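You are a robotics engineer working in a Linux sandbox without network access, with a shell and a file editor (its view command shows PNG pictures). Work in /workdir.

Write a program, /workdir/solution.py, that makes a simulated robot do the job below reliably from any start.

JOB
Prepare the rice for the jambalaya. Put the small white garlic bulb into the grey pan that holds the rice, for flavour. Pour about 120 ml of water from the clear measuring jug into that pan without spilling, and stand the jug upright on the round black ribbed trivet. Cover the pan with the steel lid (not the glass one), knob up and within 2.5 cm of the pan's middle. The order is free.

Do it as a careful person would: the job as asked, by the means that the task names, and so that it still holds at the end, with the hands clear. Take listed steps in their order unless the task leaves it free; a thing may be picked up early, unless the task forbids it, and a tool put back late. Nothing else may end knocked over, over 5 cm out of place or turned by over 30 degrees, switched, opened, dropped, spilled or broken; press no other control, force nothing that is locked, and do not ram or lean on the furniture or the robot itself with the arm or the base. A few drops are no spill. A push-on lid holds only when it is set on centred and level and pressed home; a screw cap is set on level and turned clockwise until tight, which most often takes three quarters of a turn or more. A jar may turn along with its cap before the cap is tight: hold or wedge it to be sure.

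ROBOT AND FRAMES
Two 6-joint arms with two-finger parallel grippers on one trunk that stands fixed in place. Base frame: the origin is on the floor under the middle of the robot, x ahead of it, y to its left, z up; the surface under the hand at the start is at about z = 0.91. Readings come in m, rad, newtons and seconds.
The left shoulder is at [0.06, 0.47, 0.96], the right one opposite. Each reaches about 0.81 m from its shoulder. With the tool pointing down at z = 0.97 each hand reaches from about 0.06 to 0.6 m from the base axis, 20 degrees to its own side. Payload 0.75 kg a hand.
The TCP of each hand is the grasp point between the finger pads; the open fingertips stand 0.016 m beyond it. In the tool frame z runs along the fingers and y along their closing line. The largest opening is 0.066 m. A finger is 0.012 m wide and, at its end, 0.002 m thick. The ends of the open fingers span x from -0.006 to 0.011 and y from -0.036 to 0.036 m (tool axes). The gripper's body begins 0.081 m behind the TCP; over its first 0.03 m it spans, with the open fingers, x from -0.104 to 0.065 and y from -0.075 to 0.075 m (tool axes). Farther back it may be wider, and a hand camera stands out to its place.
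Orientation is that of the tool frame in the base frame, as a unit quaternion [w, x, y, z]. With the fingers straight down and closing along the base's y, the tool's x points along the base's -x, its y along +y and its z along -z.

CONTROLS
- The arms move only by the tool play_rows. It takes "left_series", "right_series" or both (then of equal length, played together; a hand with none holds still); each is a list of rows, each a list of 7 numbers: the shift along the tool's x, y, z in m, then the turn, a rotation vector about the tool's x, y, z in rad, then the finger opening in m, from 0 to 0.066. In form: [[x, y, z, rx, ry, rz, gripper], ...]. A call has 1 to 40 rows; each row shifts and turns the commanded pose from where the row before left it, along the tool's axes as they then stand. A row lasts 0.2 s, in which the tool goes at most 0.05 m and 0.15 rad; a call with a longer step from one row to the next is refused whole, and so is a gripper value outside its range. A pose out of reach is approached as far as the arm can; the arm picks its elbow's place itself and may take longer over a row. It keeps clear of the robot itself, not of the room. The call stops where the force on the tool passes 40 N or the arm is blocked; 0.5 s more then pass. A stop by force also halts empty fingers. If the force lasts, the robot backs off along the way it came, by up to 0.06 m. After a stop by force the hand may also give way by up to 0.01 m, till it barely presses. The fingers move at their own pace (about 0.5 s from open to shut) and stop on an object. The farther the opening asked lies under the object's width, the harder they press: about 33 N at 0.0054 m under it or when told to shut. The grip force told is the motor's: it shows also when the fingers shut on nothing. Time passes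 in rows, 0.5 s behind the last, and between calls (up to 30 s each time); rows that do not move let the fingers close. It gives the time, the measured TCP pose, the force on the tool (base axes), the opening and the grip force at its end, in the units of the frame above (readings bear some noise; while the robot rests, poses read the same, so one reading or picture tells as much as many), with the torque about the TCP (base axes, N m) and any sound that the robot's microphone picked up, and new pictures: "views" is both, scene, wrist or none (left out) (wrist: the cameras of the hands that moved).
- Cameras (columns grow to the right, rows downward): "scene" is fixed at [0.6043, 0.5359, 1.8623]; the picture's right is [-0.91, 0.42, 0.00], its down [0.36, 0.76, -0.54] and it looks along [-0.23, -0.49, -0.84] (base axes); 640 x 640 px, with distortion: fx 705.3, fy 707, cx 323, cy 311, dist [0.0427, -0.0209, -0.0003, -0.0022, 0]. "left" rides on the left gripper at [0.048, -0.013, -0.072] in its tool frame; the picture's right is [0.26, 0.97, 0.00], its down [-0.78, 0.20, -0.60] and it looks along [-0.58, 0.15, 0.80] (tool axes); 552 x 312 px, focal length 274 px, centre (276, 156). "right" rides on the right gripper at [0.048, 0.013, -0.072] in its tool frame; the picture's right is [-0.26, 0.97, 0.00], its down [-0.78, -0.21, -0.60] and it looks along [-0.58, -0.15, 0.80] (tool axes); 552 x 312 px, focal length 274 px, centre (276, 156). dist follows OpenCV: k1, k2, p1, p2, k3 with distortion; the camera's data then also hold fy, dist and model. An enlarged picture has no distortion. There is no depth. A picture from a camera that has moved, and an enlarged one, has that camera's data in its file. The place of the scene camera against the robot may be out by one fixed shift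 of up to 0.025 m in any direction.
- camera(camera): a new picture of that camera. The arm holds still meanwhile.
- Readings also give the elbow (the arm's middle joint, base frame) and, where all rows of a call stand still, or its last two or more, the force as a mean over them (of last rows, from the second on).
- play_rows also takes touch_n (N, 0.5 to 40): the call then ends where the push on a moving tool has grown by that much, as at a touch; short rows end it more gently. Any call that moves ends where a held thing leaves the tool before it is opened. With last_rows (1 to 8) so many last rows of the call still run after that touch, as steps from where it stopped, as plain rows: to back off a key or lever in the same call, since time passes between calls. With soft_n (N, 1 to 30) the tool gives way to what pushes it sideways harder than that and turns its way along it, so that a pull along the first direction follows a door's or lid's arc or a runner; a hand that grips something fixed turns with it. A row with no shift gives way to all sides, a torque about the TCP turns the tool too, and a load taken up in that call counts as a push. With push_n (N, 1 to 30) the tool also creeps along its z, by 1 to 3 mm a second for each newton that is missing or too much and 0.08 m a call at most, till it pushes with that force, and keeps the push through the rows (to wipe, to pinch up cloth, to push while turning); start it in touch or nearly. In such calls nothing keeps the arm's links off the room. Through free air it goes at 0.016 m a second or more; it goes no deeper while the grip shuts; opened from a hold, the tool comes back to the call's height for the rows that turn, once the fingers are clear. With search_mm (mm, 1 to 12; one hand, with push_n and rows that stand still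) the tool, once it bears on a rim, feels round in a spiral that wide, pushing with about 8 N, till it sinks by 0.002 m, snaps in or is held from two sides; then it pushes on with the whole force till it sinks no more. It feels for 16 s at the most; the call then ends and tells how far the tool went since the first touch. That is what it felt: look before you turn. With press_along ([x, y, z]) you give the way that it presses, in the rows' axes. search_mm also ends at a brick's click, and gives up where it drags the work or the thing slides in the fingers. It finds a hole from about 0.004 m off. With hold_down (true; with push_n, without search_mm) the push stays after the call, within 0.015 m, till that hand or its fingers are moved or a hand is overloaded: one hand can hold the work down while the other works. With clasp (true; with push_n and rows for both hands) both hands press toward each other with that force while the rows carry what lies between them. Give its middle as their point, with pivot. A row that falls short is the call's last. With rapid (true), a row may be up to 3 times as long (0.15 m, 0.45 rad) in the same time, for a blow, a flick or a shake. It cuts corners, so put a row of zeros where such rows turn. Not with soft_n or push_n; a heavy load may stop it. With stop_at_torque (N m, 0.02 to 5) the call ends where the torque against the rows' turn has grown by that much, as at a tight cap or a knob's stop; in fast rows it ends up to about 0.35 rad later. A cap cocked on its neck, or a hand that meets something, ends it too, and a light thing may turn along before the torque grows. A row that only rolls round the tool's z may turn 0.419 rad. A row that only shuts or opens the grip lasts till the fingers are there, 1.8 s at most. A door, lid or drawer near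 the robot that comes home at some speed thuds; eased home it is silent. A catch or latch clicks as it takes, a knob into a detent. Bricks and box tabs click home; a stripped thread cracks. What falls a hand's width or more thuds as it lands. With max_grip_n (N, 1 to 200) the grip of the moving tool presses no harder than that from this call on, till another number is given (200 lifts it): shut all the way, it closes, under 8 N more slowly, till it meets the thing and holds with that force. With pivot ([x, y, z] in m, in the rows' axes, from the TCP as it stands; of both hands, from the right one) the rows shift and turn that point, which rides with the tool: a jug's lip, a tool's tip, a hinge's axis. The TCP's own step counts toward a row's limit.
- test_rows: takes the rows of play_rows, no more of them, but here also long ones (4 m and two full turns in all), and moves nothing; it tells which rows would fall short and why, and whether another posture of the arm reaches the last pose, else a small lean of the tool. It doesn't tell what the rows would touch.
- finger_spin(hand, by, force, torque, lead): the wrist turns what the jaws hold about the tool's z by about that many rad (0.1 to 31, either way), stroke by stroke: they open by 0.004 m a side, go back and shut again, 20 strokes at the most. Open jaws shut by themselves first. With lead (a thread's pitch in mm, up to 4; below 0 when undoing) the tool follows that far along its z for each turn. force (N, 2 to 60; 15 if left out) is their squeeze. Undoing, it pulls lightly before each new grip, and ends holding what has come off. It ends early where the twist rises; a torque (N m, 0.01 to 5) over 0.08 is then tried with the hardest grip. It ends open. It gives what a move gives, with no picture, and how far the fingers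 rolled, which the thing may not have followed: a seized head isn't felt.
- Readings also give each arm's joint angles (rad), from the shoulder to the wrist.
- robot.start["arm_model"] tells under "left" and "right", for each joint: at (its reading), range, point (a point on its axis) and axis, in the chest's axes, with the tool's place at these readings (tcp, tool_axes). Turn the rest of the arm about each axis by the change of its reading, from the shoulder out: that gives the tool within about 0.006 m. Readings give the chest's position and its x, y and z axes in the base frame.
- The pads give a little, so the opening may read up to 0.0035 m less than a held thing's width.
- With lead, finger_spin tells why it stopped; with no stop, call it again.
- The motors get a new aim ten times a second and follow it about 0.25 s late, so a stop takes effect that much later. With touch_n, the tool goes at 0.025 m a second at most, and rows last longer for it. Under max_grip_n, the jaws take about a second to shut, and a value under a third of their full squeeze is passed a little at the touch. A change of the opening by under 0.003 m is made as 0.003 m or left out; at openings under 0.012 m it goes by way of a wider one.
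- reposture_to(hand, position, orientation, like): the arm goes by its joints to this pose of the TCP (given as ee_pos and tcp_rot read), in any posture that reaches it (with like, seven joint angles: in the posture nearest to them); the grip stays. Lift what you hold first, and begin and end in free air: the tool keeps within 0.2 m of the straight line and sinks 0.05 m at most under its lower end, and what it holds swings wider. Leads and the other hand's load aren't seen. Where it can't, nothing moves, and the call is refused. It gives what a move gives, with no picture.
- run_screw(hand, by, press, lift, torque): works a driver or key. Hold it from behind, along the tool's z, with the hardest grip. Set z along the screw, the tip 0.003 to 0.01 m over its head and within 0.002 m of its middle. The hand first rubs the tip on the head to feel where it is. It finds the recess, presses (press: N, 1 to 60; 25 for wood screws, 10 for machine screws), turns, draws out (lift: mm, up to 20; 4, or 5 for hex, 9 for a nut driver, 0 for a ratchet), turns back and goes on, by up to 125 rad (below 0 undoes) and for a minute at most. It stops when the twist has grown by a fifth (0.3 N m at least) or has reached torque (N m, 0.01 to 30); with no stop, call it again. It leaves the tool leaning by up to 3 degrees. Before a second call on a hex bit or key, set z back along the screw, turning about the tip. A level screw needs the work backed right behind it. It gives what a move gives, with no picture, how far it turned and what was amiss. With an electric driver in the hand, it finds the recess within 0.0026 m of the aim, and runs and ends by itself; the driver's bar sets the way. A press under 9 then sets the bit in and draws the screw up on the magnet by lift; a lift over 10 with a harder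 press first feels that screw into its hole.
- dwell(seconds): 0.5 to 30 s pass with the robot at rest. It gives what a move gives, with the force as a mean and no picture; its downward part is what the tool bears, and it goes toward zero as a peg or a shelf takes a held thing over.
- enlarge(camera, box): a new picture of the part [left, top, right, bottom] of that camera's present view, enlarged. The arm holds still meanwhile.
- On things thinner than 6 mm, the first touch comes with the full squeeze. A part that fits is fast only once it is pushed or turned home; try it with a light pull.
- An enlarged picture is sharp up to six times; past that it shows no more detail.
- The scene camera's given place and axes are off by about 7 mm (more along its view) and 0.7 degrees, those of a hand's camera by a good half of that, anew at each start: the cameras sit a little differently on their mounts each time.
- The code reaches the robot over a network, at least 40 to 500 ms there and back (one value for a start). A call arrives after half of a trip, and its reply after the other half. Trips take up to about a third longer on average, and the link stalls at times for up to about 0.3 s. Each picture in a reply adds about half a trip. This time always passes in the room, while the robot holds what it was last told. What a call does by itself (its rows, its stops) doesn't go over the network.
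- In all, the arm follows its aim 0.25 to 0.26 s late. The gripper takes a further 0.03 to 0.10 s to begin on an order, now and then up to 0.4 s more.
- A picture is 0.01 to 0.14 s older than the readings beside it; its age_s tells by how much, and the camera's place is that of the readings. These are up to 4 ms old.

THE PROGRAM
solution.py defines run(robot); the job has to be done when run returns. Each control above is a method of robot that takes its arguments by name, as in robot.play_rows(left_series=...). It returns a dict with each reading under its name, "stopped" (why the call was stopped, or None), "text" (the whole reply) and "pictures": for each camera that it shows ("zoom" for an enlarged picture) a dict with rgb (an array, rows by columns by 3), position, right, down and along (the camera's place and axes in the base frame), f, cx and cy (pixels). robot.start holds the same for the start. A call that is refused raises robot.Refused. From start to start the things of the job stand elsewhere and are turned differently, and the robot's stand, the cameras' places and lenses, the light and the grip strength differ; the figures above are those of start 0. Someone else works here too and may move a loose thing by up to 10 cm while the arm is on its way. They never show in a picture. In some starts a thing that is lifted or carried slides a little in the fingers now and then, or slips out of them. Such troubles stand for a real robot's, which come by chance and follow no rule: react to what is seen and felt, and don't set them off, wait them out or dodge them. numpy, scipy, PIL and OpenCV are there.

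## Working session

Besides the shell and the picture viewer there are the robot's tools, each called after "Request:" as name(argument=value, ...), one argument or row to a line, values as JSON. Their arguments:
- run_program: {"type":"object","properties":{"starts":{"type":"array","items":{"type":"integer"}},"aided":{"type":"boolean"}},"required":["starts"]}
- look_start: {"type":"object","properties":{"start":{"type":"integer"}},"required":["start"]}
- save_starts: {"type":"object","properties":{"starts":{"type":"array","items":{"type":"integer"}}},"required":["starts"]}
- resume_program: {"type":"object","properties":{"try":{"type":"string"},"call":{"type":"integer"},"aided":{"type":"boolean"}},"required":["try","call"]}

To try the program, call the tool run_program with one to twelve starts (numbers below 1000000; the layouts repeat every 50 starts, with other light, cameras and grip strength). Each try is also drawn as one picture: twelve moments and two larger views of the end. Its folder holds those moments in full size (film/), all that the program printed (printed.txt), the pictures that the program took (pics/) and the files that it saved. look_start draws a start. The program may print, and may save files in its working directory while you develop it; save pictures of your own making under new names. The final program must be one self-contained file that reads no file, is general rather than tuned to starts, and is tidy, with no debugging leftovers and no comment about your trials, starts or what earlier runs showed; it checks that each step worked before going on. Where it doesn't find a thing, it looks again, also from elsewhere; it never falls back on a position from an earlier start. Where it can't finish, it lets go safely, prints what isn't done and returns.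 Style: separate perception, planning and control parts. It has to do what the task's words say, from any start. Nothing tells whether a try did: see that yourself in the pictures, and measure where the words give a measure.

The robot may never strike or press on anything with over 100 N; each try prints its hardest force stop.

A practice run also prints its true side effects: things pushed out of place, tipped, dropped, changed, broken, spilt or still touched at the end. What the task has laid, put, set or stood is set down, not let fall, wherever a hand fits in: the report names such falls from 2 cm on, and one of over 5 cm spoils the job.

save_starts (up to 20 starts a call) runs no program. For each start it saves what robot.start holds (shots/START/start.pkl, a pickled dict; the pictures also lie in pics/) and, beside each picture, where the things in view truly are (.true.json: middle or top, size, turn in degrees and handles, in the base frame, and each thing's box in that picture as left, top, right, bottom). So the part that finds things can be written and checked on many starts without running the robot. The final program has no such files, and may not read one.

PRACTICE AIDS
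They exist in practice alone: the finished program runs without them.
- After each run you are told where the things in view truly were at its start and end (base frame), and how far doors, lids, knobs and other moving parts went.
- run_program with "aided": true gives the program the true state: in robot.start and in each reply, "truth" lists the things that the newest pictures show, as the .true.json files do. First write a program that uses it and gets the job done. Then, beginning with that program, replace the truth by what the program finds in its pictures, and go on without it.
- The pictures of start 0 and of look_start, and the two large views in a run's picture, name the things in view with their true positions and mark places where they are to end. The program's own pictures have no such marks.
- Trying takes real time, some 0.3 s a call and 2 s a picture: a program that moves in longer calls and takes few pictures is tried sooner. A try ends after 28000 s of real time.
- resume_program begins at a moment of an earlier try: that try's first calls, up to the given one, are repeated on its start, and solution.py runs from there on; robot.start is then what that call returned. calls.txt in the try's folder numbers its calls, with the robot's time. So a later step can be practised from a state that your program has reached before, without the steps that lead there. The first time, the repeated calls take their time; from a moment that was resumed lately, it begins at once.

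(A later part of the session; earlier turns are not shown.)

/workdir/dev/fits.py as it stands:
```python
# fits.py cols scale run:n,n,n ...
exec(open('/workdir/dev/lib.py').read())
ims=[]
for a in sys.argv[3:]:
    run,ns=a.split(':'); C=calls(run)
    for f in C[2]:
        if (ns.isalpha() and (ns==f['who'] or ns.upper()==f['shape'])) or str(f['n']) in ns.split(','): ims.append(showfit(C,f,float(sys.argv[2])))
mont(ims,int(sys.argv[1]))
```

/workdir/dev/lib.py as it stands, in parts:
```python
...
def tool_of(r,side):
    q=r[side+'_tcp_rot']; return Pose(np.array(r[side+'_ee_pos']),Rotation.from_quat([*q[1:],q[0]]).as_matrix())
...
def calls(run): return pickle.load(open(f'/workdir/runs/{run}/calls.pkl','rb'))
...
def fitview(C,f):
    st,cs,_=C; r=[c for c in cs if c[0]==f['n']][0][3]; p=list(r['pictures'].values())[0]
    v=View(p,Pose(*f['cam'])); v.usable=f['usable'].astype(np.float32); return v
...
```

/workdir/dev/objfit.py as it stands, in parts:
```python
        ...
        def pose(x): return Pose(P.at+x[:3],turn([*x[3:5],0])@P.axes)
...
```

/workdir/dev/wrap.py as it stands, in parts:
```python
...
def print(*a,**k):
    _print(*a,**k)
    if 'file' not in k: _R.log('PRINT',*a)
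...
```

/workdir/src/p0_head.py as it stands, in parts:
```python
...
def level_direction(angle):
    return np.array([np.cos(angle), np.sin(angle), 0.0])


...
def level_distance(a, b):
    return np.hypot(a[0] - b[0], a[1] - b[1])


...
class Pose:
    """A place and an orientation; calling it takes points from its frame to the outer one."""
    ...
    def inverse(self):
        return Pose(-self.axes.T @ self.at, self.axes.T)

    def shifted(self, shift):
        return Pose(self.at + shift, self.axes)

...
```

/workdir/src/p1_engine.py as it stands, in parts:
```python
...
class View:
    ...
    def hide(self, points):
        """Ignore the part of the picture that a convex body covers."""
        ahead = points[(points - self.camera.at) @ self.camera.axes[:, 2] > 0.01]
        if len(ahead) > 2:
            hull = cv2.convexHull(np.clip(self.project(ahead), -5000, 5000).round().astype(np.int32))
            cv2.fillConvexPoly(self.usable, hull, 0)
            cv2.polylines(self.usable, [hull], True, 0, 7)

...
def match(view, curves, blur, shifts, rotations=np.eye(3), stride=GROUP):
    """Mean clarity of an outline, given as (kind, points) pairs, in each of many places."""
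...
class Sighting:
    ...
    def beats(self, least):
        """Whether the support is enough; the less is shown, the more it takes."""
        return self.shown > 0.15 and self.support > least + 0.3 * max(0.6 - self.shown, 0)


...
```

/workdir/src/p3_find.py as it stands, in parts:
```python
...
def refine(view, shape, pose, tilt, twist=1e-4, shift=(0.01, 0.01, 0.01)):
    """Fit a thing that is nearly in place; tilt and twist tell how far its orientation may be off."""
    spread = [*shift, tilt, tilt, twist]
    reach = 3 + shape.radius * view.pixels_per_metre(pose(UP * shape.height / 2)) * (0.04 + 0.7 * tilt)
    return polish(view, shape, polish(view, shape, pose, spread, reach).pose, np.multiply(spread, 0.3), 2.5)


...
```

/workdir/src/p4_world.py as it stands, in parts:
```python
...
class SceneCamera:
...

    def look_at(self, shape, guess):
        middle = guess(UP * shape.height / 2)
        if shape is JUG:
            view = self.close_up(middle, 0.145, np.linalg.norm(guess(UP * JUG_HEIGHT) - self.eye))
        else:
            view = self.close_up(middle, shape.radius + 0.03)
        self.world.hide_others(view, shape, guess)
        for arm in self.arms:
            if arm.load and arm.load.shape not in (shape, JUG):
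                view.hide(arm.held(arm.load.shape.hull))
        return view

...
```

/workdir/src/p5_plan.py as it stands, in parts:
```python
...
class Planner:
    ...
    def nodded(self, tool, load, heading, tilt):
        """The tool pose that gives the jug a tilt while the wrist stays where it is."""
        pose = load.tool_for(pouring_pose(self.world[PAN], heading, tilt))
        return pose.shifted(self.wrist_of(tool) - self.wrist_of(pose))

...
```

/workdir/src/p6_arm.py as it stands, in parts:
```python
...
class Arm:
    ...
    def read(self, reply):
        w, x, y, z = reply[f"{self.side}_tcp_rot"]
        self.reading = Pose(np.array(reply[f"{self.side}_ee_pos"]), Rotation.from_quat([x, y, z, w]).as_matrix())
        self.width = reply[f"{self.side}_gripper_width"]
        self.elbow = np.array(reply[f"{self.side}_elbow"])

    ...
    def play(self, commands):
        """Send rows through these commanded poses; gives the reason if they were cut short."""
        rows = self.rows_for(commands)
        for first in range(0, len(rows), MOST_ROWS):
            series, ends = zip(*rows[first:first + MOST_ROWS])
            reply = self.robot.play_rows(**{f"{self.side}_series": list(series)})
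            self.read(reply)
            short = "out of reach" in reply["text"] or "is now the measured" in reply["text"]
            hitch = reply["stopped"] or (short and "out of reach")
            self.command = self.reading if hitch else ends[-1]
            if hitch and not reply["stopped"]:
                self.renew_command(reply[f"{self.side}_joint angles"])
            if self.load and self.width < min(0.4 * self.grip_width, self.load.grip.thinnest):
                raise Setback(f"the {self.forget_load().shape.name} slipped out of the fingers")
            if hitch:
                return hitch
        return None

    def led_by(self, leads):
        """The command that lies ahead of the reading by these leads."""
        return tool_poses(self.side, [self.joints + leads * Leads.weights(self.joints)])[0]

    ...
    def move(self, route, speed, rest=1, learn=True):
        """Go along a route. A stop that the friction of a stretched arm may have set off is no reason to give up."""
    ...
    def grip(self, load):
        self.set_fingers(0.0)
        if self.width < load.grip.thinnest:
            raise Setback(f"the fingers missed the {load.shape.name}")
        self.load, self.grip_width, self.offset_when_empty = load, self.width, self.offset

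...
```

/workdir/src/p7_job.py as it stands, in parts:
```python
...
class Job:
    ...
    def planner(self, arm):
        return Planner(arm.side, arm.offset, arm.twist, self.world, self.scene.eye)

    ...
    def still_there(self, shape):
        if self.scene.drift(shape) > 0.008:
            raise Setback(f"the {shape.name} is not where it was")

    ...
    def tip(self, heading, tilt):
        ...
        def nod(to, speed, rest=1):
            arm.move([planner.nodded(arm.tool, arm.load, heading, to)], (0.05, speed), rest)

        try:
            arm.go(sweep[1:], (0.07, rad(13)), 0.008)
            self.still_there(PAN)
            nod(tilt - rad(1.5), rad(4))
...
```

```bash
cd /workdir && sed -n 60,175p src/p3_find.py; for d in runs/0{2,3}*; do [ -f $d/log.txt ] && grep -h "drift pan" $d/log.txt | awk -v d=$d '{print d, $0}'; done | awk '{split($7,a,"/"); if (a[3]<0.5) print}' | cut -c1-120 | sort -t/ -k4 | head -70
```

```text
    y: float
    radius: float
    top: float
    bottom: float = 0.0
    hollow: float = -1.0  # the inner radius of a tube


@dataclass(frozen=True, eq=False)
class Shape:
    name: str
    outline: callable
    slack: float  # by how much the real outline may differ from this one
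    bulk: tuple  # cylinders that enclose it, the widest first
    least_support: float  # that it has in a close look, even when something hovers over it
    colour_test: callable = None
    most_blur: float = 4.0  # in pixels, that its edges stand

    @property
    def radius(self):
        return self.bulk[0].radius

    @property
    def height(self):
        return max(part.top for part in self.bulk)

    @cached_property
    def hull(self):
        return np.concatenate([circle(part.radius, z, 8 + int(200 * part.radius)) + [part.x, part.y, 0]
                               for part in self.bulk
                               for z in np.linspace(part.bottom, part.top, 2 + int((part.top - part.bottom) / 0.02))])

    def curves(self, view, pose):
        return self.outline(pose.inverse()(view.camera.at))

    def plausible(self, view, pose):
        return self.colour_test is None or self.colour_test(view, pose)


JUG_BULK = (Cylinder(0, 0, 0.06, JUG_HEIGHT, 0.09), Cylinder(0, 0, 0.0555, 0.075),
            Cylinder(-0.058, 0, 0.013, JUG_HEIGHT, 0.135), Cylinder(0.094, 0, 0.011, 0.137, 0.03))
JUG = Shape("jug", jug_outline, 0.0003, JUG_BULK, 0.5)
JUG_BODY = Shape("jug", jug_without_heading, 0.0003, JUG_BULK, 0.5)
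JUG_RIM = Shape("jug", round_rim, 0.0004, JUG_BULK, 0.5, most_blur=1.5)
PAN = Shape("pan", pan_outline, 0.0007,
            (Cylinder(0, 0, PAN_FLANGE, PAN_HEIGHT, hollow=PAN_MOUTH),), 0.42, looks_like_pan)
LID = Shape("steel lid", lid_outline, 0.0005,
            (Cylinder(0, 0, LID_RADIUS, 0.012), Cylinder(0, 0, KNOB_RADIUS, 0.054)), 0.35, looks_like_lid)
TRIVET = Shape("trivet", trivet_outline, 0.0008,
               (Cylinder(0, 0, TRIVET_RADIUS, TRIVET_HEIGHT),), 0.28, looks_like_trivet)
GARLIC = Shape("garlic", garlic_outline, 0.0013,
               (Cylinder(0, 0, GARLIC_RADIUS, 0.03, 0.008), Cylinder(0, 0, 0.014, 0.051)), 0.45, looks_like_garlic)


def rough_scores(view, shape, pose, across, vertical):
    """Shifts of the pose within a flat box, spaced to suit the picture, and how well each fits."""
    middle = pose(UP * shape.height / 2)
    ray, distance = unit(middle - view.camera.at), np.linalg.norm(middle - view.camera.at)
    scale = view.focal[0] / distance
    blur = float(np.clip(round(shape.radius * scale / 20) / 2 + 0.5, 1.5, shape.most_blur))
    step = 1.5 * blur / scale
    side = unit(np.cross(ray, UP + [1e-3, 0, 0]))
    axes = np.array([side, np.cross(ray, side), ray])
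    limits = np.array([across, across, vertical])
    steps = [step, step, min(step * distance / shape.radius, vertical / max(abs(ray[2]), 0.1))]
    ticks = [np.arange(-np.ceil(size / each), np.ceil(size / each) + 1) * each
             for size, each in zip(np.abs(axes) @ limits, steps)]
    shifts = np.stack(np.meshgrid(*ticks), axis=-1).reshape(-1, 3) @ axes
    shifts = shifts[(np.abs(shifts) <= limits).all(axis=1)]
    shifts = shifts[view.frames(middle + shifts, shape.radius * scale)]
    if not len(shifts):
        return shifts, np.zeros(0)
    curves = [(kind, pose(points)) for kind, points in shape.curves(view, pose)]
    return shifts, match(view, curves, blur, shifts)


def likely_poses(view, shape, guesses, across, vertical, count):
    """The most promising poses in boxes around one or more guesses of the same orientation."""
    rough = [rough_scores(view, shape, guess, across, vertical) for guess in guesses]
    places = np.concatenate([guess.at + shifts for guess, (shifts, _) in zip(guesses, rough)])
    scores = np.concatenate([scores for _, scores in rough])
    return [Pose(at, guesses[0].axes) for at in peaks(places, scores, 0.4 * shape.radius, count)]


def polish(view, shape, pose, spread, reach):
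    slack = max(1.0, shape.slack * view.pixels_per_metre(pose(UP * shape.height / 2)))
    return fit_outline(view, shape.curves(view, pose), pose, spread, reach, slack)


def refine(view, shape, pose, tilt, twist=1e-4, shift=(0.01, 0.01, 0.01)):
    """Fit a thing that is nearly in place; tilt and twist tell how far its orientation may be off."""
    spread = [*shift, tilt, tilt, twist]
    reach = 3 + shape.radius * view.pixels_per_metre(pose(UP * shape.height / 2)) * (0.04 + 0.7 * tilt)
    return polish(view, shape, polish(view, shape, pose, spread, reach).pose, np.multiply(spread, 0.3), 2.5)


def best_of(sightings, least):
    best = max(sightings, key=lambda each: each.snugness * min(each.shown, 0.6), default=None)
    return best if best and best.beats(least) else None


def locate(view, shape, guess, across, vertical, tilt, least=0.45, swing=np.pi):
    """The best sighting of a thing in a box around a guess, or None; swing is how far a jug may be turned."""
    if shape is JUG:
        rim = locate(view, JUG_RIM, guess, across, vertical, tilt, 0.2)
        jug = rim and with_heading(view, rim.pose, swing, 0.2)
        return jug and best_of(snuggest_jug(view, jug.pose), least)
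    leans = [np.zeros(3)]
    if tilt > 0.04:
        leans += [tilt * level_direction(angle) for angle in rad(np.arange(0, 360, 60))]
    guesses = [guess.turned(turn(lean), guess(UP * shape.height / 2)) for lean in leans]
    shift = np.minimum([across, across, vertical], 0.02) / 2
    sightings = [refine(view, shape, pose, min(tilt, 0.04), shift=shift)
                 for each in guesses for pose in likely_poses(view, shape, [each], across, vertical, 2)]
    return best_of(sightings + [polish(view, shape, guess, [*shift, 0.02, 0.02, 1e-4], 4)], least)


runs/024_start138 [38 76s] drift pan sup 0.99/0.99/0.03 REJECTED shift [0, 1, 1] turn [0. 0. 0.] tilt 0.0 true [-22, 26,
runs/024_start138 [42 82s] drift pan sup 0.95/0.90/0.07 REJECTED shift [1, -3, 2] turn [-0.1  0.  -0. ] tilt 0.1 true [-
runs/023_start138 [138 310s] drift pan sup 0.84/0.77/0.11 REJECTED shift [0, 0, 0] turn [-0.4  0.2 -0. ] tilt 0.4 true [
runs/029_start149 [234 651s] drift pan sup 0.65/0.58/0.12 REJECTED shift [-1, 1, 3] turn [-0.  -0.1  0. ] tilt 0.1 true 
runs/029_start148 [293 778s] drift pan sup 0.84/0.84/0.12 REJECTED shift [1, -1, 2] turn [-0.1 -0.  -0. ] tilt 0.1 true 
runs/021_start122 [129 374s] drift pan sup 0.86/0.56/0.15 shift [0, -2, -1] turn [ 0. -0. -0.] tilt 0.1 true [24, -2, -1
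runs/021_start122 [136 398s] drift pan sup 0.86/0.55/0.15 shift [0, -2, -1] turn [-0.  -0.1 -0. ] tilt 0.1 true [24, -2,
runs/023_start138 [134 303s] drift pan sup 0.91/0.82/0.16 shift [0, 1, 2] turn [ 0. -0.  0.] tilt 0.0 true [-22, 27, 2] 
runs/029_start149 [18 34s] drift pan sup 0.85/0.71/0.16 shift [1, -1, -2] turn [0.1 0.2 0. ] tilt 0.2 true [16, 9, -2] t
runs/023_start135 [139 317s] drift pan sup 0.88/0.86/0.18 shift [0, -2, -1] turn [-0.2  0.1  0. ] tilt 0.2 true [-6, -29
runs/021_start122 [122 349s] drift pan sup 0.93/0.58/0.20 shift [0, -1, -1] turn [-0.1 -0.1 -0. ] tilt 0.1 true [24, -1,
runs/029_start149 [230 645s] drift pan sup 0.76/0.72/0.20 shift [0, 0, 1] turn [-0. -0.  0.] tilt 0.0 true [14, 10, 1] t
runs/021_start123 [162 390s] drift pan sup 0.97/0.93/0.20 shift [1, -2, 0] turn [ 0.1 -0.4  0. ] tilt 0.5 true [-15, 11,
runs/032_start205 [180 440s] drift pan sup 0.96/0.94/0.20 shift [1, 1, -1] turn [0.2 0.2 0. ] tilt 0.3 true [-9, 8, -1] 
runs/021_start129 [149 410s] drift pan sup 0.83/0.82/0.20 shift [2, -2, 0] turn [-0.3  0.1  0. ] tilt 0.3 true [-8, -26,
runs/020_start115 [149 407s] drift pan sup 0.81/0.81/0.21 shift [0, -1, 1] turn [-0.1  0.4  0. ] tilt 0.4 true [-5, -16,
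runs/023_start146 [141 311s] drift pan sup 0.98/0.93/0.22 shift [-2, -2, -4] turn [ 0.2 -0.2 -0. ] tilt 0.3 true [-13, -
runs/020_start117 [153 400s] drift pan sup 0.97/0.96/0.22 shift [1, -1, -1] turn [ 0.3  0.2 -0. ] tilt 0.3 true [12, 1, 
runs/020_start113 [141 353s] drift pan sup 0.98/0.97/0.24 shift [-3, 2, -6] turn [ 0.1  0.  -0. ] tilt 0.1 true [6, 1, -
runs/028_start112 [75 164s] drift pan sup 0.96/0.96/0.24 shift [0, 1, -2] turn [-0.1  0.2  0. ] tilt 0.2 true [31, 1, -2
runs/021_start125 [142 416s] drift pan sup 0.98/0.98/0.24 shift [0, 1, -2] turn [-0.2  0.2  0. ] tilt 0.2 true [-3, 20, 
runs/021_start122 [184 515s] drift pan sup 0.95/0.94/0.24 shift [1, 1, -1] turn [-0.1 -0.5  0. ] tilt 0.5 true [25, 0, -
runs/023_start147 [139 300s] drift pan sup 0.96/0.94/0.25 shift [-1, 1, -2] turn [-0.2 -0.3 -0. ] tilt 0.3 true [18, 3, 
runs/021_start131 [170 491s] drift pan sup 0.75/0.75/0.25 shift [0, -1, -1] turn [ 0.  -0.2  0. ] tilt 0.2 true [-1, -19
runs/028_start131 [91 234s] drift pan sup 0.76/0.73/0.25 shift [0, -1, -1] turn [-0.3  0.3  0. ] tilt 0.4 true [-1, -20,
runs/024_start131 [48 125s] drift pan sup 0.78/0.73/0.25 shift [2, -3, 0] turn [-0.1  0.   0. ] tilt 0.1 true [-1, -20, 
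runs/020_start102 [164 420s] drift pan sup 0.84/0.82/0.26 shift [-1, -2, 1] turn [-0.4  0.3  0. ] tilt 0.5 true [16, -11
runs/023_start140 [165 342s] drift pan sup 0.88/0.88/0.26 shift [0, 1, -2] turn [-0.3  0.2 -0. ] tilt 0.3 true [-13, -3,
runs/020_start119 [163 473s] drift pan sup 0.87/0.85/0.26 shift [1, 0, 2] turn [-0.1  0.1  0. ] tilt 0.2 true [-7, 11, 2
runs/023_start139 [136 341s] drift pan sup 0.96/0.90/0.27 shift [-1, 0, -2] turn [ 0.2 -0.2  0. ] tilt 0.2 true [-19, -2
runs/020_start114 [138 326s] drift pan sup 0.98/0.94/0.27 shift [-1, 1, -2] turn [-0.2 -0.2  0. ] tilt 0.3 true [-5, -7,
runs/028_start117 [86 217s] drift pan sup 0.97/0.97/0.27 shift [-2, 0, -3] turn [-0.3 -0.3  0. ] tilt 0.4 true [12, 1, -
runs/021_start128 [137 347s] drift pan sup 0.86/0.83/0.27 shift [0, 2, -1] turn [0.7 0.4 0. ] tilt 0.9 true [10, 31, -1]
runs/024_start134 [49 100s] drift pan sup 0.78/0.75/0.27 shift [2, -1, 0] turn [-0.1 -0.2 -0. ] tilt 0.2 true [-4, -21, 
runs/021_start134 [167 467s] drift pan sup 0.81/0.75/0.27 shift [2, -2, 0] turn [-0.1 -0.3 -0. ] tilt 0.4 true [-4, -20,
runs/025_start134 [77 167s] drift pan sup 0.86/0.80/0.27 shift [2, -2, 0] turn [-0.1 -0.4 -0. ] tilt 0.4 true [-4, -20, 
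runs/032_start205 [83 184s] drift pan sup 0.31/0.29/0.28 REJECTED shift [-2, 0, 1] turn [ 0.1  0.1 -0. ] tilt 0.1 true [
runs/032_start205 [76 162s] drift pan sup 0.34/0.31/0.28 REJECTED shift [0, 0, -1] turn [-0.1  0.1 -0. ] tilt 0.2 true [
runs/023_start142 [150 333s] drift pan sup 0.98/0.97/0.28 shift [-2, -1, -4] turn [ 0.2 -0.4  0. ] tilt 0.4 true [-14, -
runs/021_start133 [155 414s] drift pan sup 0.91/0.89/0.28 shift [0, 2, -2] turn [-0.1  0.1  0. ] tilt 0.1 true [-21, 7, 
runs/023_start143 [135 265s] drift pan sup 0.98/0.97/0.29 shift [-1, 2, -4] turn [-0.4 -0.2  0. ] tilt 0.5 true [31, 9, 
runs/020_start104 [142 383s] drift pan sup 0.95/0.92/0.29 shift [1, -1, 0] turn [-0.2 -0.3 -0. ] tilt 0.4 true [-12, -4,
runs/021_start124 [136 355s] drift pan sup 0.97/0.92/0.30 shift [-1, 0, -2] turn [-0.1 -0.1  0. ] tilt 0.2 true [-20, -4
runs/021_start120 [155 481s] drift pan sup 0.98/0.97/0.30 shift [-2, -1, -4] turn [ 0.2 -0.2  0. ] tilt 0.3 true [0, -16
runs/029_start150 [375 1022s] drift pan sup 0.93/0.92/0.30 shift [0, -2, -2] turn [-0.2 -0.4  0. ] tilt 0.5 true [15, -3
runs/025_start137 [66 116s] drift pan sup 0.91/0.86/0.30 shift [1, -1, 0] turn [-0.2 -0.5  0. ] tilt 0.5 true [6, -17, 0
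runs/032_start208 [144 402s] drift pan sup 0.85/0.83/0.30 shift [1, -1, 1] turn [-0.5 -0.  -0. ] tilt 0.5 true [9, -11, 
runs/020_start109 [133 280s] drift pan sup 0.99/0.98/0.32 shift [-2, 1, -3] turn [-0.3 -0.4  0. ] tilt 0.5 true [-12, 8,
runs/023_start145 [140 328s] drift pan sup 0.96/0.92/0.32 shift [0, -1, 0] turn [-0.1 -0.2 -0. ] tilt 0.2 true [3, 22, 0
runs/028_start127 [48 106s] drift pan sup 0.99/0.98/0.33 shift [-1, 1, -3] turn [-0.2 -0.3  0. ] tilt 0.4 true [-1, 22, 
runs/024_start127 [47 94s] drift pan sup 0.98/0.97/0.33 shift [-1, 1, -3] turn [-0.3 -0.3  0. ] tilt 0.4 true [-1, 22, -
runs/024_start126 [46 104s] drift pan sup 0.98/0.97/0.33 shift [-1, 1, -3] turn [-0.3 -0.3 -0. ] tilt 0.4 true [2, 15, -
runs/026_start127 [49 103s] drift pan sup 0.99/0.98/0.33 shift [-1, 2, -3] turn [-0.3 -0.3  0. ] tilt 0.4 true [-1, 22, 
runs/026_start117 [85 223s] drift pan sup 0.97/0.92/0.33 shift [-2, 0, -2] turn [ 0.2 -0.4 -0. ] tilt 0.4 true [12, 1, -
runs/020_start113 [137 347s] drift pan sup 0.94/0.79/0.33 shift [-4, 2, -9] turn [-0. -0. -0.] tilt 0.0 true [6, 1, -9] 
runs/021_start103 [180 474s] drift pan sup 0.98/0.97/0.33 shift [0, -1, 1] turn [-0.1 -0.1 -0. ] tilt 0.2 true [-5, -11,
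runs/024_start145 [41 68s] drift pan sup 0.97/0.94/0.33 shift [0, 0, 0] turn [-0.2 -0.2 -0. ] tilt 0.2 true [3, 22, 0] t
runs/025_start145 [68 122s] drift pan sup 0.97/0.94/0.33 shift [0, 0, 0] turn [-0.2 -0.2 -0. ] tilt 0.3 true [3, 23, 0] 
runs/020_start112 [152 401s] drift pan sup 0.98/0.97/0.33 shift [0, 1, -2] turn [-0.2 -0.   0. ] tilt 0.2 true [31, 1, -
runs/021_start132 [141 360s] drift pan sup 0.95/0.93/0.33 shift [1, 0, 0] turn [ 0.  -0.3  0. ] tilt 0.3 true [11, -5, 0
runs/024_start137 [39 64s] drift pan sup 0.92/0.86/0.33 shift [1, 0, 0] turn [-0.2 -0.4  0. ] tilt 0.5 true [6, -17, 0] 
runs/023_start137 [134 292s] drift pan sup 0.92/0.86/0.33 shift [1, 0, 0] turn [-0.2 -0.5  0. ] tilt 0.5 true [6, -18, 0
runs/023_start136 [162 445s] drift pan sup 0.99/0.98/0.34 shift [-1, 2, -3] turn [-0.3 -0.3  0. ] tilt 0.4 true [21, -21
runs/020_start106 [156 406s] drift pan sup 0.89/0.86/0.34 shift [0, -1, 0] turn [-0.2 -0.2  0. ] tilt 0.2 true [28, 3, 0
runs/024_start112 [51 131s] drift pan sup 0.98/0.96/0.34 shift [0, 1, -3] turn [-0.3 -0.1 -0. ] tilt 0.3 true [31, 1, -3
runs/020_start116 [145 384s] drift pan sup 0.97/0.95/0.35 shift [-1, 0, -3] turn [ 0.  -0.3  0. ] tilt 0.3 true [20, -16
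runs/023_start141 [139 341s] drift pan sup 0.98/0.96/0.35 shift [0, 2, -3] turn [-0.3  0.1 -0. ] tilt 0.3 true [11, -13,
runs/029_start148 [288 770s] drift pan sup 0.93/0.77/0.35 shift [1, -1, 0] turn [-0.2 -0.4 -0. ] tilt 0.4 true [-26, -10
runs/021_start131 [40 97s] drift pan sup 0.86/0.78/0.37 shift [0, 0, 0] turn [0.  0.3 0. ] tilt 0.3 true [0, -19, 0] t0
runs/024_start131 [44 113s] drift pan sup 0.87/0.85/0.40 shift [0, 0, 0] turn [ 0.1 -0.2  0. ] tilt 0.2 true [0, -19, 0]
```

```bash
cd /workdir && python3 dev/fits.py 2 1 032_start205:76,83 && for d in runs/0{1,2,3}*; do [ -f $d/log.txt ] && grep -h "drift pan" $d/log.txt | awk -v d=$d '{print d, $0}'; done | awk '{split($7,a,"/"); if (a[1]<0.65) print}' | cut -c1-130 | head -50
```

```text
runs/019_start1 [88 248s] drift pan sup 0.64/0.56/0.39 shift [0, 0, 0] turn [-0.   0.1 -0. ] tilt 0.1 true [31, -8, 0] t0
runs/021_start128 [87 224s] drift pan sup 0.62/0.52/1.00 shift [0, -2, 2] turn [ 0.  -0.1 -0. ] tilt 0.1 true [12, 26, 2] t0
runs/023_start141 [82 168s] drift pan sup 0.62/0.51/0.86 shift [0, -1, 1] turn [-0.2  0.2 -0. ] tilt 0.3 true [11, -15, 1] t0
runs/023_start141 [92 215s] drift pan sup 0.63/0.52/0.87 shift [0, 0, -1] turn [-0.1 -0.  -0. ] tilt 0.1 true [12, -14, -1] t0
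runs/023_start145 [75 136s] drift pan sup 0.60/0.47/0.93 shift [0, -2, 2] turn [-0.1  0.4 -0. ] tilt 0.4 true [2, 20, 2] t0
runs/023_start145 [84 178s] drift pan sup 0.60/0.47/0.98 shift [-1, -1, 2] turn [ 0.2  0.4 -0. ] tilt 0.4 true [2, 21, 2] t0
runs/023_start145 [93 222s] drift pan sup 0.57/0.47/1.00 shift [0, -3, 3] turn [-0.   0.4  0. ] tilt 0.4 true [2, 20, 3] t0
runs/026_start112 [134 339s] drift pan sup 0.18/0.16/0.46 REJECTED shift [1, 2, 0] turn [0.2 0.3 0. ] tilt 0.3 true [15, -14, 0] t
runs/032_start205 [76 162s] drift pan sup 0.34/0.31/0.28 REJECTED shift [0, 0, -1] turn [-0.1  0.1 -0. ] tilt 0.2 true [-9, 6, -1]
runs/032_start205 [83 184s] drift pan sup 0.31/0.29/0.28 REJECTED shift [-2, 0, 1] turn [ 0.1  0.1 -0. ] tilt 0.1 true [-11, 7, 1]
runs/032_start205 [121 279s] drift pan sup 0.49/0.42/0.46 shift [0, 1, -1] turn [-0.2  0.   0. ] tilt 0.2 true [-10, 7, -1] t0
runs/032_start205 [128 307s] drift pan sup 0.50/0.41/0.49 shift [0, 1, -1] turn [-0.   0.2 -0. ] tilt 0.2 true [-10, 7, -1] t0
```

View /workdir/pics/a.png

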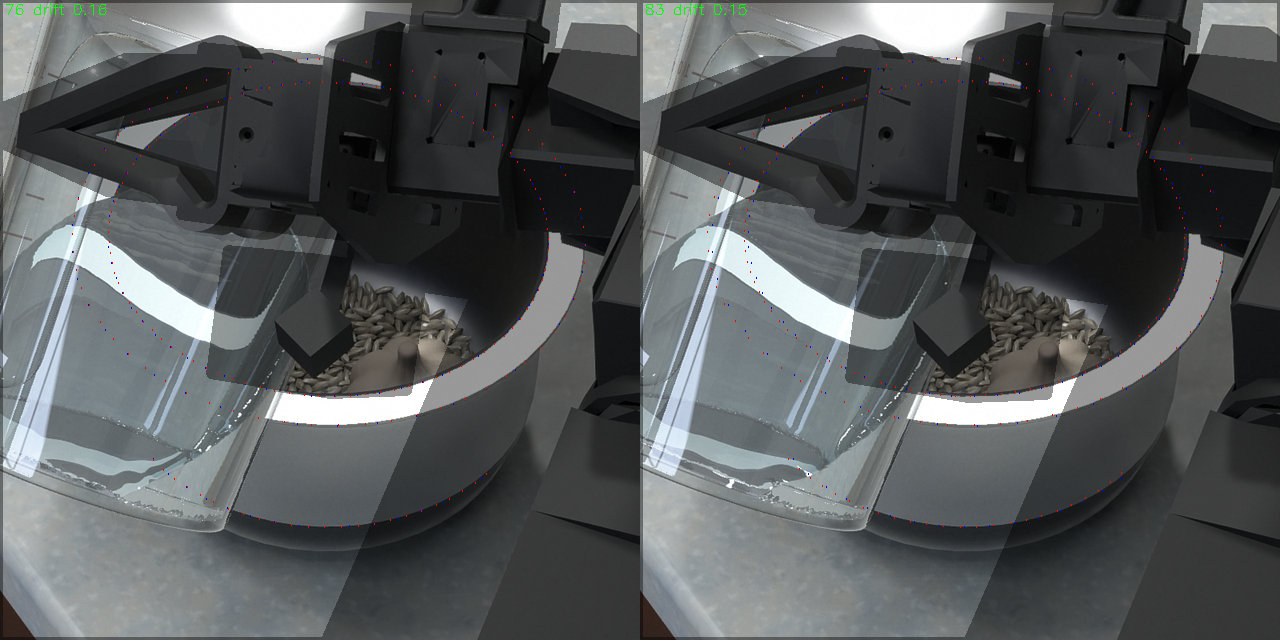

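```bash
cd /workdir && cat > dev/tipdrift.py <<'EOF'
exec(open('/workdir/dev/lib.py').read())
import re,os
rows=[]
for d in sorted(glob.glob('/workdir/runs/02[139]_*')+glob.glob('/workdir/runs/032*')):
    if not os.path.exists(d+'/calls.pkl'): continue
    try: C=calls(os.path.basename(d))
    except Exception as e: continue
    log=open(d+'/log.txt').read().split('\n')
    def reading(n):
        return [tool_of(c[3],'right') for c in C[1] if c[0]<=n and 'right_ee_pos' in c[3]][-1]
    def width(n): return [c[3]['right_gripper_width'] for c in C[1] if c[0]<=n and 'right_gripper_width' in c[3]][-1]
    def offset(n):
        o=np.zeros(3)
        for l in log:
            m=re.match(r'\[(\d+) .*settle right .* offset \[(.*?)\]',l)
            if m and int(m[1])<=n: o=np.array(eval(m[2]))/1000
        return o
    lastj=None
    for f in C[2]:
        if f['shape']=='JUG' and f['pose'] is not None: lastj=f
        if f['who']=='drift' and f['shape']=='PAN' and lastj and width(f['n'])<0.02:
            o=offset(f['n']); a=reading(lastj['n']).shifted(o); b=reading(f['n']).shifted(o)
            held=b@(a.inverse()@Pose(*lastj['pose']))
            if held.tilt<rad(20): continue
            v=fitview(C,f); g=Pose(*f['guess'])
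            s0=refine(v,PAN,g,0.015,1e-4,[0.008]*3)
            v.hide(held(JUG.hull)); s1=refine(v,PAN,g,0.015,1e-4,[0.008]*3)
            moved=[refine(v,PAN,g.shifted(0.04*level_direction(t)),0.015,1e-4,[0.008]*3) for t in (0,1.57,3.14,4.71)]
            rows.append((s1.shown,os.path.basename(d),f['n'],f'{s0.support:.2f}/{s0.shown:.2f} -> {s1.support:.2f}/{s1.shown:.2f} ok={s1.beats(0.42)} d={1000*level_distance(s1.pose.at,g.at):.1f}', 'moved',[f'{m.support:.2f}/{m.shown:.2f}' for m in moved]))
rows.sort()
print(len(rows),np.percentile([r[0] for r in rows],[0,5,25,50,75]))
for r in rows[:22]: print(*r[1:])
print('rejected or far:',[r for r in rows if 'ok=False' in r[3] or float(r[3].split('d=')[1])>6])
EOF
timeout 550 python3 dev/tipdrift.py
```

```text
92 [0.0543 0.1522 0.5978 0.8804 0.9239]
032_start205 76 0.34/0.28 -> 0.99/0.05 ok=False d=0.4 moved ['0.16/0.07', '0.19/0.12', '0.18/0.20', '0.17/0.10']
032_start205 83 0.31/0.28 -> 0.84/0.07 ok=False d=0.7 moved ['0.14/0.09', '0.22/0.12', '0.09/0.18', '0.11/0.10']
032_start205 121 0.49/0.46 -> 0.98/0.08 ok=False d=0.5 moved ['0.19/0.10', '0.07/0.17', '0.40/0.18', '0.14/0.15']
032_start205 128 0.50/0.49 -> 0.97/0.12 ok=False d=0.5 moved ['0.13/0.05', '0.12/0.10', '0.24/0.25', '0.15/0.15']
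021_start122 129 0.86/0.15 -> 0.86/0.15 ok=True d=1.7 moved ['0.01/0.14', '0.28/0.10', '0.06/0.02', '0.10/0.22']
021_start122 136 0.86/0.15 -> 0.86/0.15 ok=True d=1.6 moved ['0.01/0.14', '0.24/0.11', '0.01/0.03', '0.13/0.23']
032_start205 136 0.65/0.53 -> 0.97/0.18 ok=True d=0.6 moved ['0.19/0.05', '0.11/0.15', '0.18/0.26', '0.19/0.13']
021_start122 122 0.93/0.20 -> 0.93/0.20 ok=True d=1.2 moved ['0.01/0.22', '0.13/0.16', '0.01/0.05', '0.07/0.33']
023_start141 92 0.63/0.87 -> 0.94/0.30 ok=True d=0.3 moved ['0.02/0.34', '0.18/0.27', '0.04/0.12', '0.16/0.42']
023_start141 82 0.62/0.86 -> 0.91/0.40 ok=True d=0.4 moved ['0.07/0.37', '0.05/0.39', '0.09/0.23', '0.14/0.42']
023_start145 84 0.60/0.98 -> 0.85/0.41 ok=True d=0.4 moved ['0.09/0.38', '0.08/0.32', '0.08/0.32', '0.12/0.47']
023_start145 75 0.60/0.93 -> 0.86/0.42 ok=True d=0.4 moved ['0.08/0.37', '0.07/0.29', '0.09/0.32', '0.11/0.49']
023_start145 93 0.57/1.00 -> 0.86/0.42 ok=True d=0.5 moved ['0.10/0.37', '0.07/0.30', '0.08/0.33', '0.10/0.54']
021_start128 78 0.66/1.00 -> 0.93/0.47 ok=True d=1.8 moved ['0.07/0.35', '0.13/0.35', '0.10/0.32', '0.12/0.57']
021_start128 87 0.62/1.00 -> 0.92/0.47 ok=True d=1.6 moved ['0.07/0.33', '0.15/0.37', '0.10/0.34', '0.15/0.50']
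023_start140 116 0.66/0.86 -> 0.93/0.49 ok=True d=1.3 moved ['0.07/0.45', '0.09/0.39', '0.29/0.24', '0.14/0.41']
023_start140 123 0.68/0.86 -> 0.93/0.49 ok=True d=1.4 moved ['0.09/0.49', '0.10/0.39', '0.27/0.24', '0.11/0.40']
023_start140 109 0.65/0.84 -> 0.93/0.50 ok=True d=0.9 moved ['0.08/0.47', '0.09/0.38', '0.26/0.22', '0.23/0.41']
021_start132 87 0.71/1.00 -> 0.93/0.52 ok=True d=1.3 moved ['0.09/0.54', '0.16/0.52', '0.17/0.40', '0.15/0.49']
021_start132 94 0.70/1.00 -> 0.91/0.52 ok=True d=1.3 moved ['0.10/0.55', '0.14/0.53', '0.19/0.36', '0.17/0.48']
021_start133 108 0.80/0.99 -> 0.89/0.59 ok=True d=3.4 moved ['0.13/0.61', '0.20/0.52', '0.17/0.46', '0.12/0.54']
023_start136 115 0.76/0.98 -> 0.96/0.59 ok=True d=0.8 moved ['0.12/0.58', '0.11/0.60', '0.15/0.48', '0.10/0.50']
rejected or far: [(np.float64(0.05434782608695652), '032_start205', 76, '0.34/0.28 -> 0.99/0.05 ok=False d=0.4', 'moved', ['0.16/0.07', '0.19/0.12', '0.18/0.20', '0.17/0.10']), (np.float64(0.06521739130434782), '032_start205', 83, '0.31/0.28 -> 0.84/0.07 ok=False d=0.7', 'moved', ['0.14/0.09', '0.22/0.12', '0.09/0.18', '0.11/0.10']), (np.float64(0.07608695652173914), '032_start205', 121, '0.49/0.46 -> 0.98/0.08 ok=False d=0.5', 'moved', ['0.19/0.10', '0.07/0.17', '0.40/0.18', '0.14/0.15']), (np.float64(0.11956521739130435), '032_start205', 128, '0.50/0.49 -> 0.97/0.12 ok=False d=0.5', 'moved', ['0.13/0.05', '0.12/0.10', '0.24/0.25', '0.15/0.15'])]
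```

```bash
cd /workdir && python3 - <<'EOF'
import sys
sys.path.insert(0,'dev'); from ed import sub
sub('src/p4_world.py','''    def look_at(self, shape, guess):
        middle''','''    def look_at(self, shape, guess):
        """A close-up of a thing, without what is in front of it; only the trivet is looked at through the jug."""
        middle''')
sub('src/p4_world.py','''            if arm.load and arm.load.shape not in (shape, JUG):
''','''            if arm.load and arm.load.shape is not shape and (arm.load.shape, shape) != (JUG, TRIVET):
''')
sub('src/p6_arm.py','''            if self.load and self.width < min(0.4 * self.grip_width, self.load.grip.thinnest):
''','''            if self.load and self.has_lost_load(reply):
''')
sub('src/p6_arm.py','''    def led_by(self, leads):
''','''    def has_lost_load(self, reply):
        """The jug's handle is still held when it creeps deeper between the tapered fingers and these almost meet."""
        shut = self.width < min(0.4 * self.grip_width, self.load.grip.thinnest)
        return "left the tool" in reply["text"] or (shut and self.load.shape is not JUG)

    def led_by(self, leads):
''')
sub('src/p7_job.py','''            arm.move([planner.nodded(arm.tool, arm.load, heading, to)], (0.05, speed), rest)

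        try:
''','''            arm.move([planner.nodded(arm.tool, arm.load, heading, to)], (0.05, speed), rest)

        self.still_there(PAN)
        try:
''')
EOF
./build.sh && awk 'length>120' solution.py; grep -n "thinnest" solution.py; cp solution.py dev/final_v2.py; grep -rh "left the tool" runs/*/log.txt | sed 's/^\[[0-9 s]*\]//' | cut -c1-200 | sort | uniq -c | sort -rn | head
```

```text
1174:    thinnest: float  # the least width of a hold; the jug's wall is too thin to be felt
1768:        shut = self.width < min(0.4 * self.grip_width, self.load.grip.thinnest)
1876:        if self.width < load.grip.thinnest:
      3  play_rows ['stopped in row 8 (left hand): the held thing left the tool; the commanded pose is now the measured one']
      1  play_rows ['stopped in row 7 (left hand): the held thing left the tool; the commanded pose is now the measured one']
      1  play_rows ['stopped in row 6 (left hand): the held thing left the tool; the commanded pose is now the measured one']
      1  play_rows ['stopped in row 5 (left hand): the held thing left the tool; the commanded pose is now the measured one']
      1  play_rows ['stopped in row 32 (left hand): the held thing left the tool; the commanded pose is now the measured one']
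      1  play_rows ['stopped in row 18 (left hand): the held thing left the tool; the commanded pose is now the measured one']
      1  play_rows ['heard: thud', 'stopped in row 40 (left hand): the held thing left the tool; the commanded pose is now the measured one']
```

```bash
cd /workdir && grep -n "class Dosing" -A48 src/p5_plan.py
```

```text
223:class Dosing:
224-    """Chooses the tilt for each round of pouring from what the rounds before it have given."""
225-
226-    def __init__(self, volume):
227-        self.at_first, self.volume, self.rounds = volume, volume, 0
228-        self.last_tilt, self.tilt_error = None, None
229-
230-    def note_new_grip(self):
231-        """Forget what was learnt about the tilt, as that holds for one grip only."""
232-        self.last_tilt, self.tilt_error = None, None
233-
234-    @property
235-    def missing(self):
236-        return WATER_WANTED - (self.at_first - self.volume)
237-
238-    @property
239-    def enough(self):
240-        """A few millilitres may be missing, and a few more after many rounds."""
241-        return self.missing < 6 + self.rounds / 2
242-
243-    def note(self, volume, tilt):
244-        """Enter what the jug holds after a round that went to this tilt."""
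245-        error = tilt_keeping(volume) - tilt
246-        if self.volume - volume > 12:
247-            self.tilt_error = error
248-        elif self.tilt_error is not None:
249-            self.tilt_error = min(self.tilt_error, error)
250-        self.volume, self.last_tilt, self.rounds = volume, tilt, self.rounds + 1
251-
252-    def next_tilt(self):
253-        if self.tilt_error is not None:
254-            return tilt_keeping(self.volume - self.missing) - self.tilt_error
255-        if self.last_tilt:
256-            return self.last_tilt + rad(2.5) * min(self.missing / TRIAL_POUR, 1)
257-        return tilt_keeping(self.volume - min(self.missing, TRIAL_POUR)) - rad(1)
258-
259-
260-class Planner:
261-    """Chooses routes for one arm among the things as they now stand."""
262-
263-    def __init__(self, side, offset, twist, world, eye):
264-        self.side, self.offset, self.twist, self.world, self.eye = side, offset, twist, world, eye
265-        self.shoulder, self.easy_reach = shoulder_of(side) + offset, EASY_REACH[side]
266-
267-    def strain(self, places, axes):
268-        joints, wrist = joint_angles(self.side, places - self.offset, axes @ self.twist.T)
269-        jumps = np.abs(np.diff(joints, axis=0, prepend=joints[:1]))
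270-        span = np.linalg.norm(wrist, axis=1).max()
271-        stretch = penalty(span, self.easy_reach, FULL_REACH) * 100 * (FULL_REACH - self.easy_reach)
```

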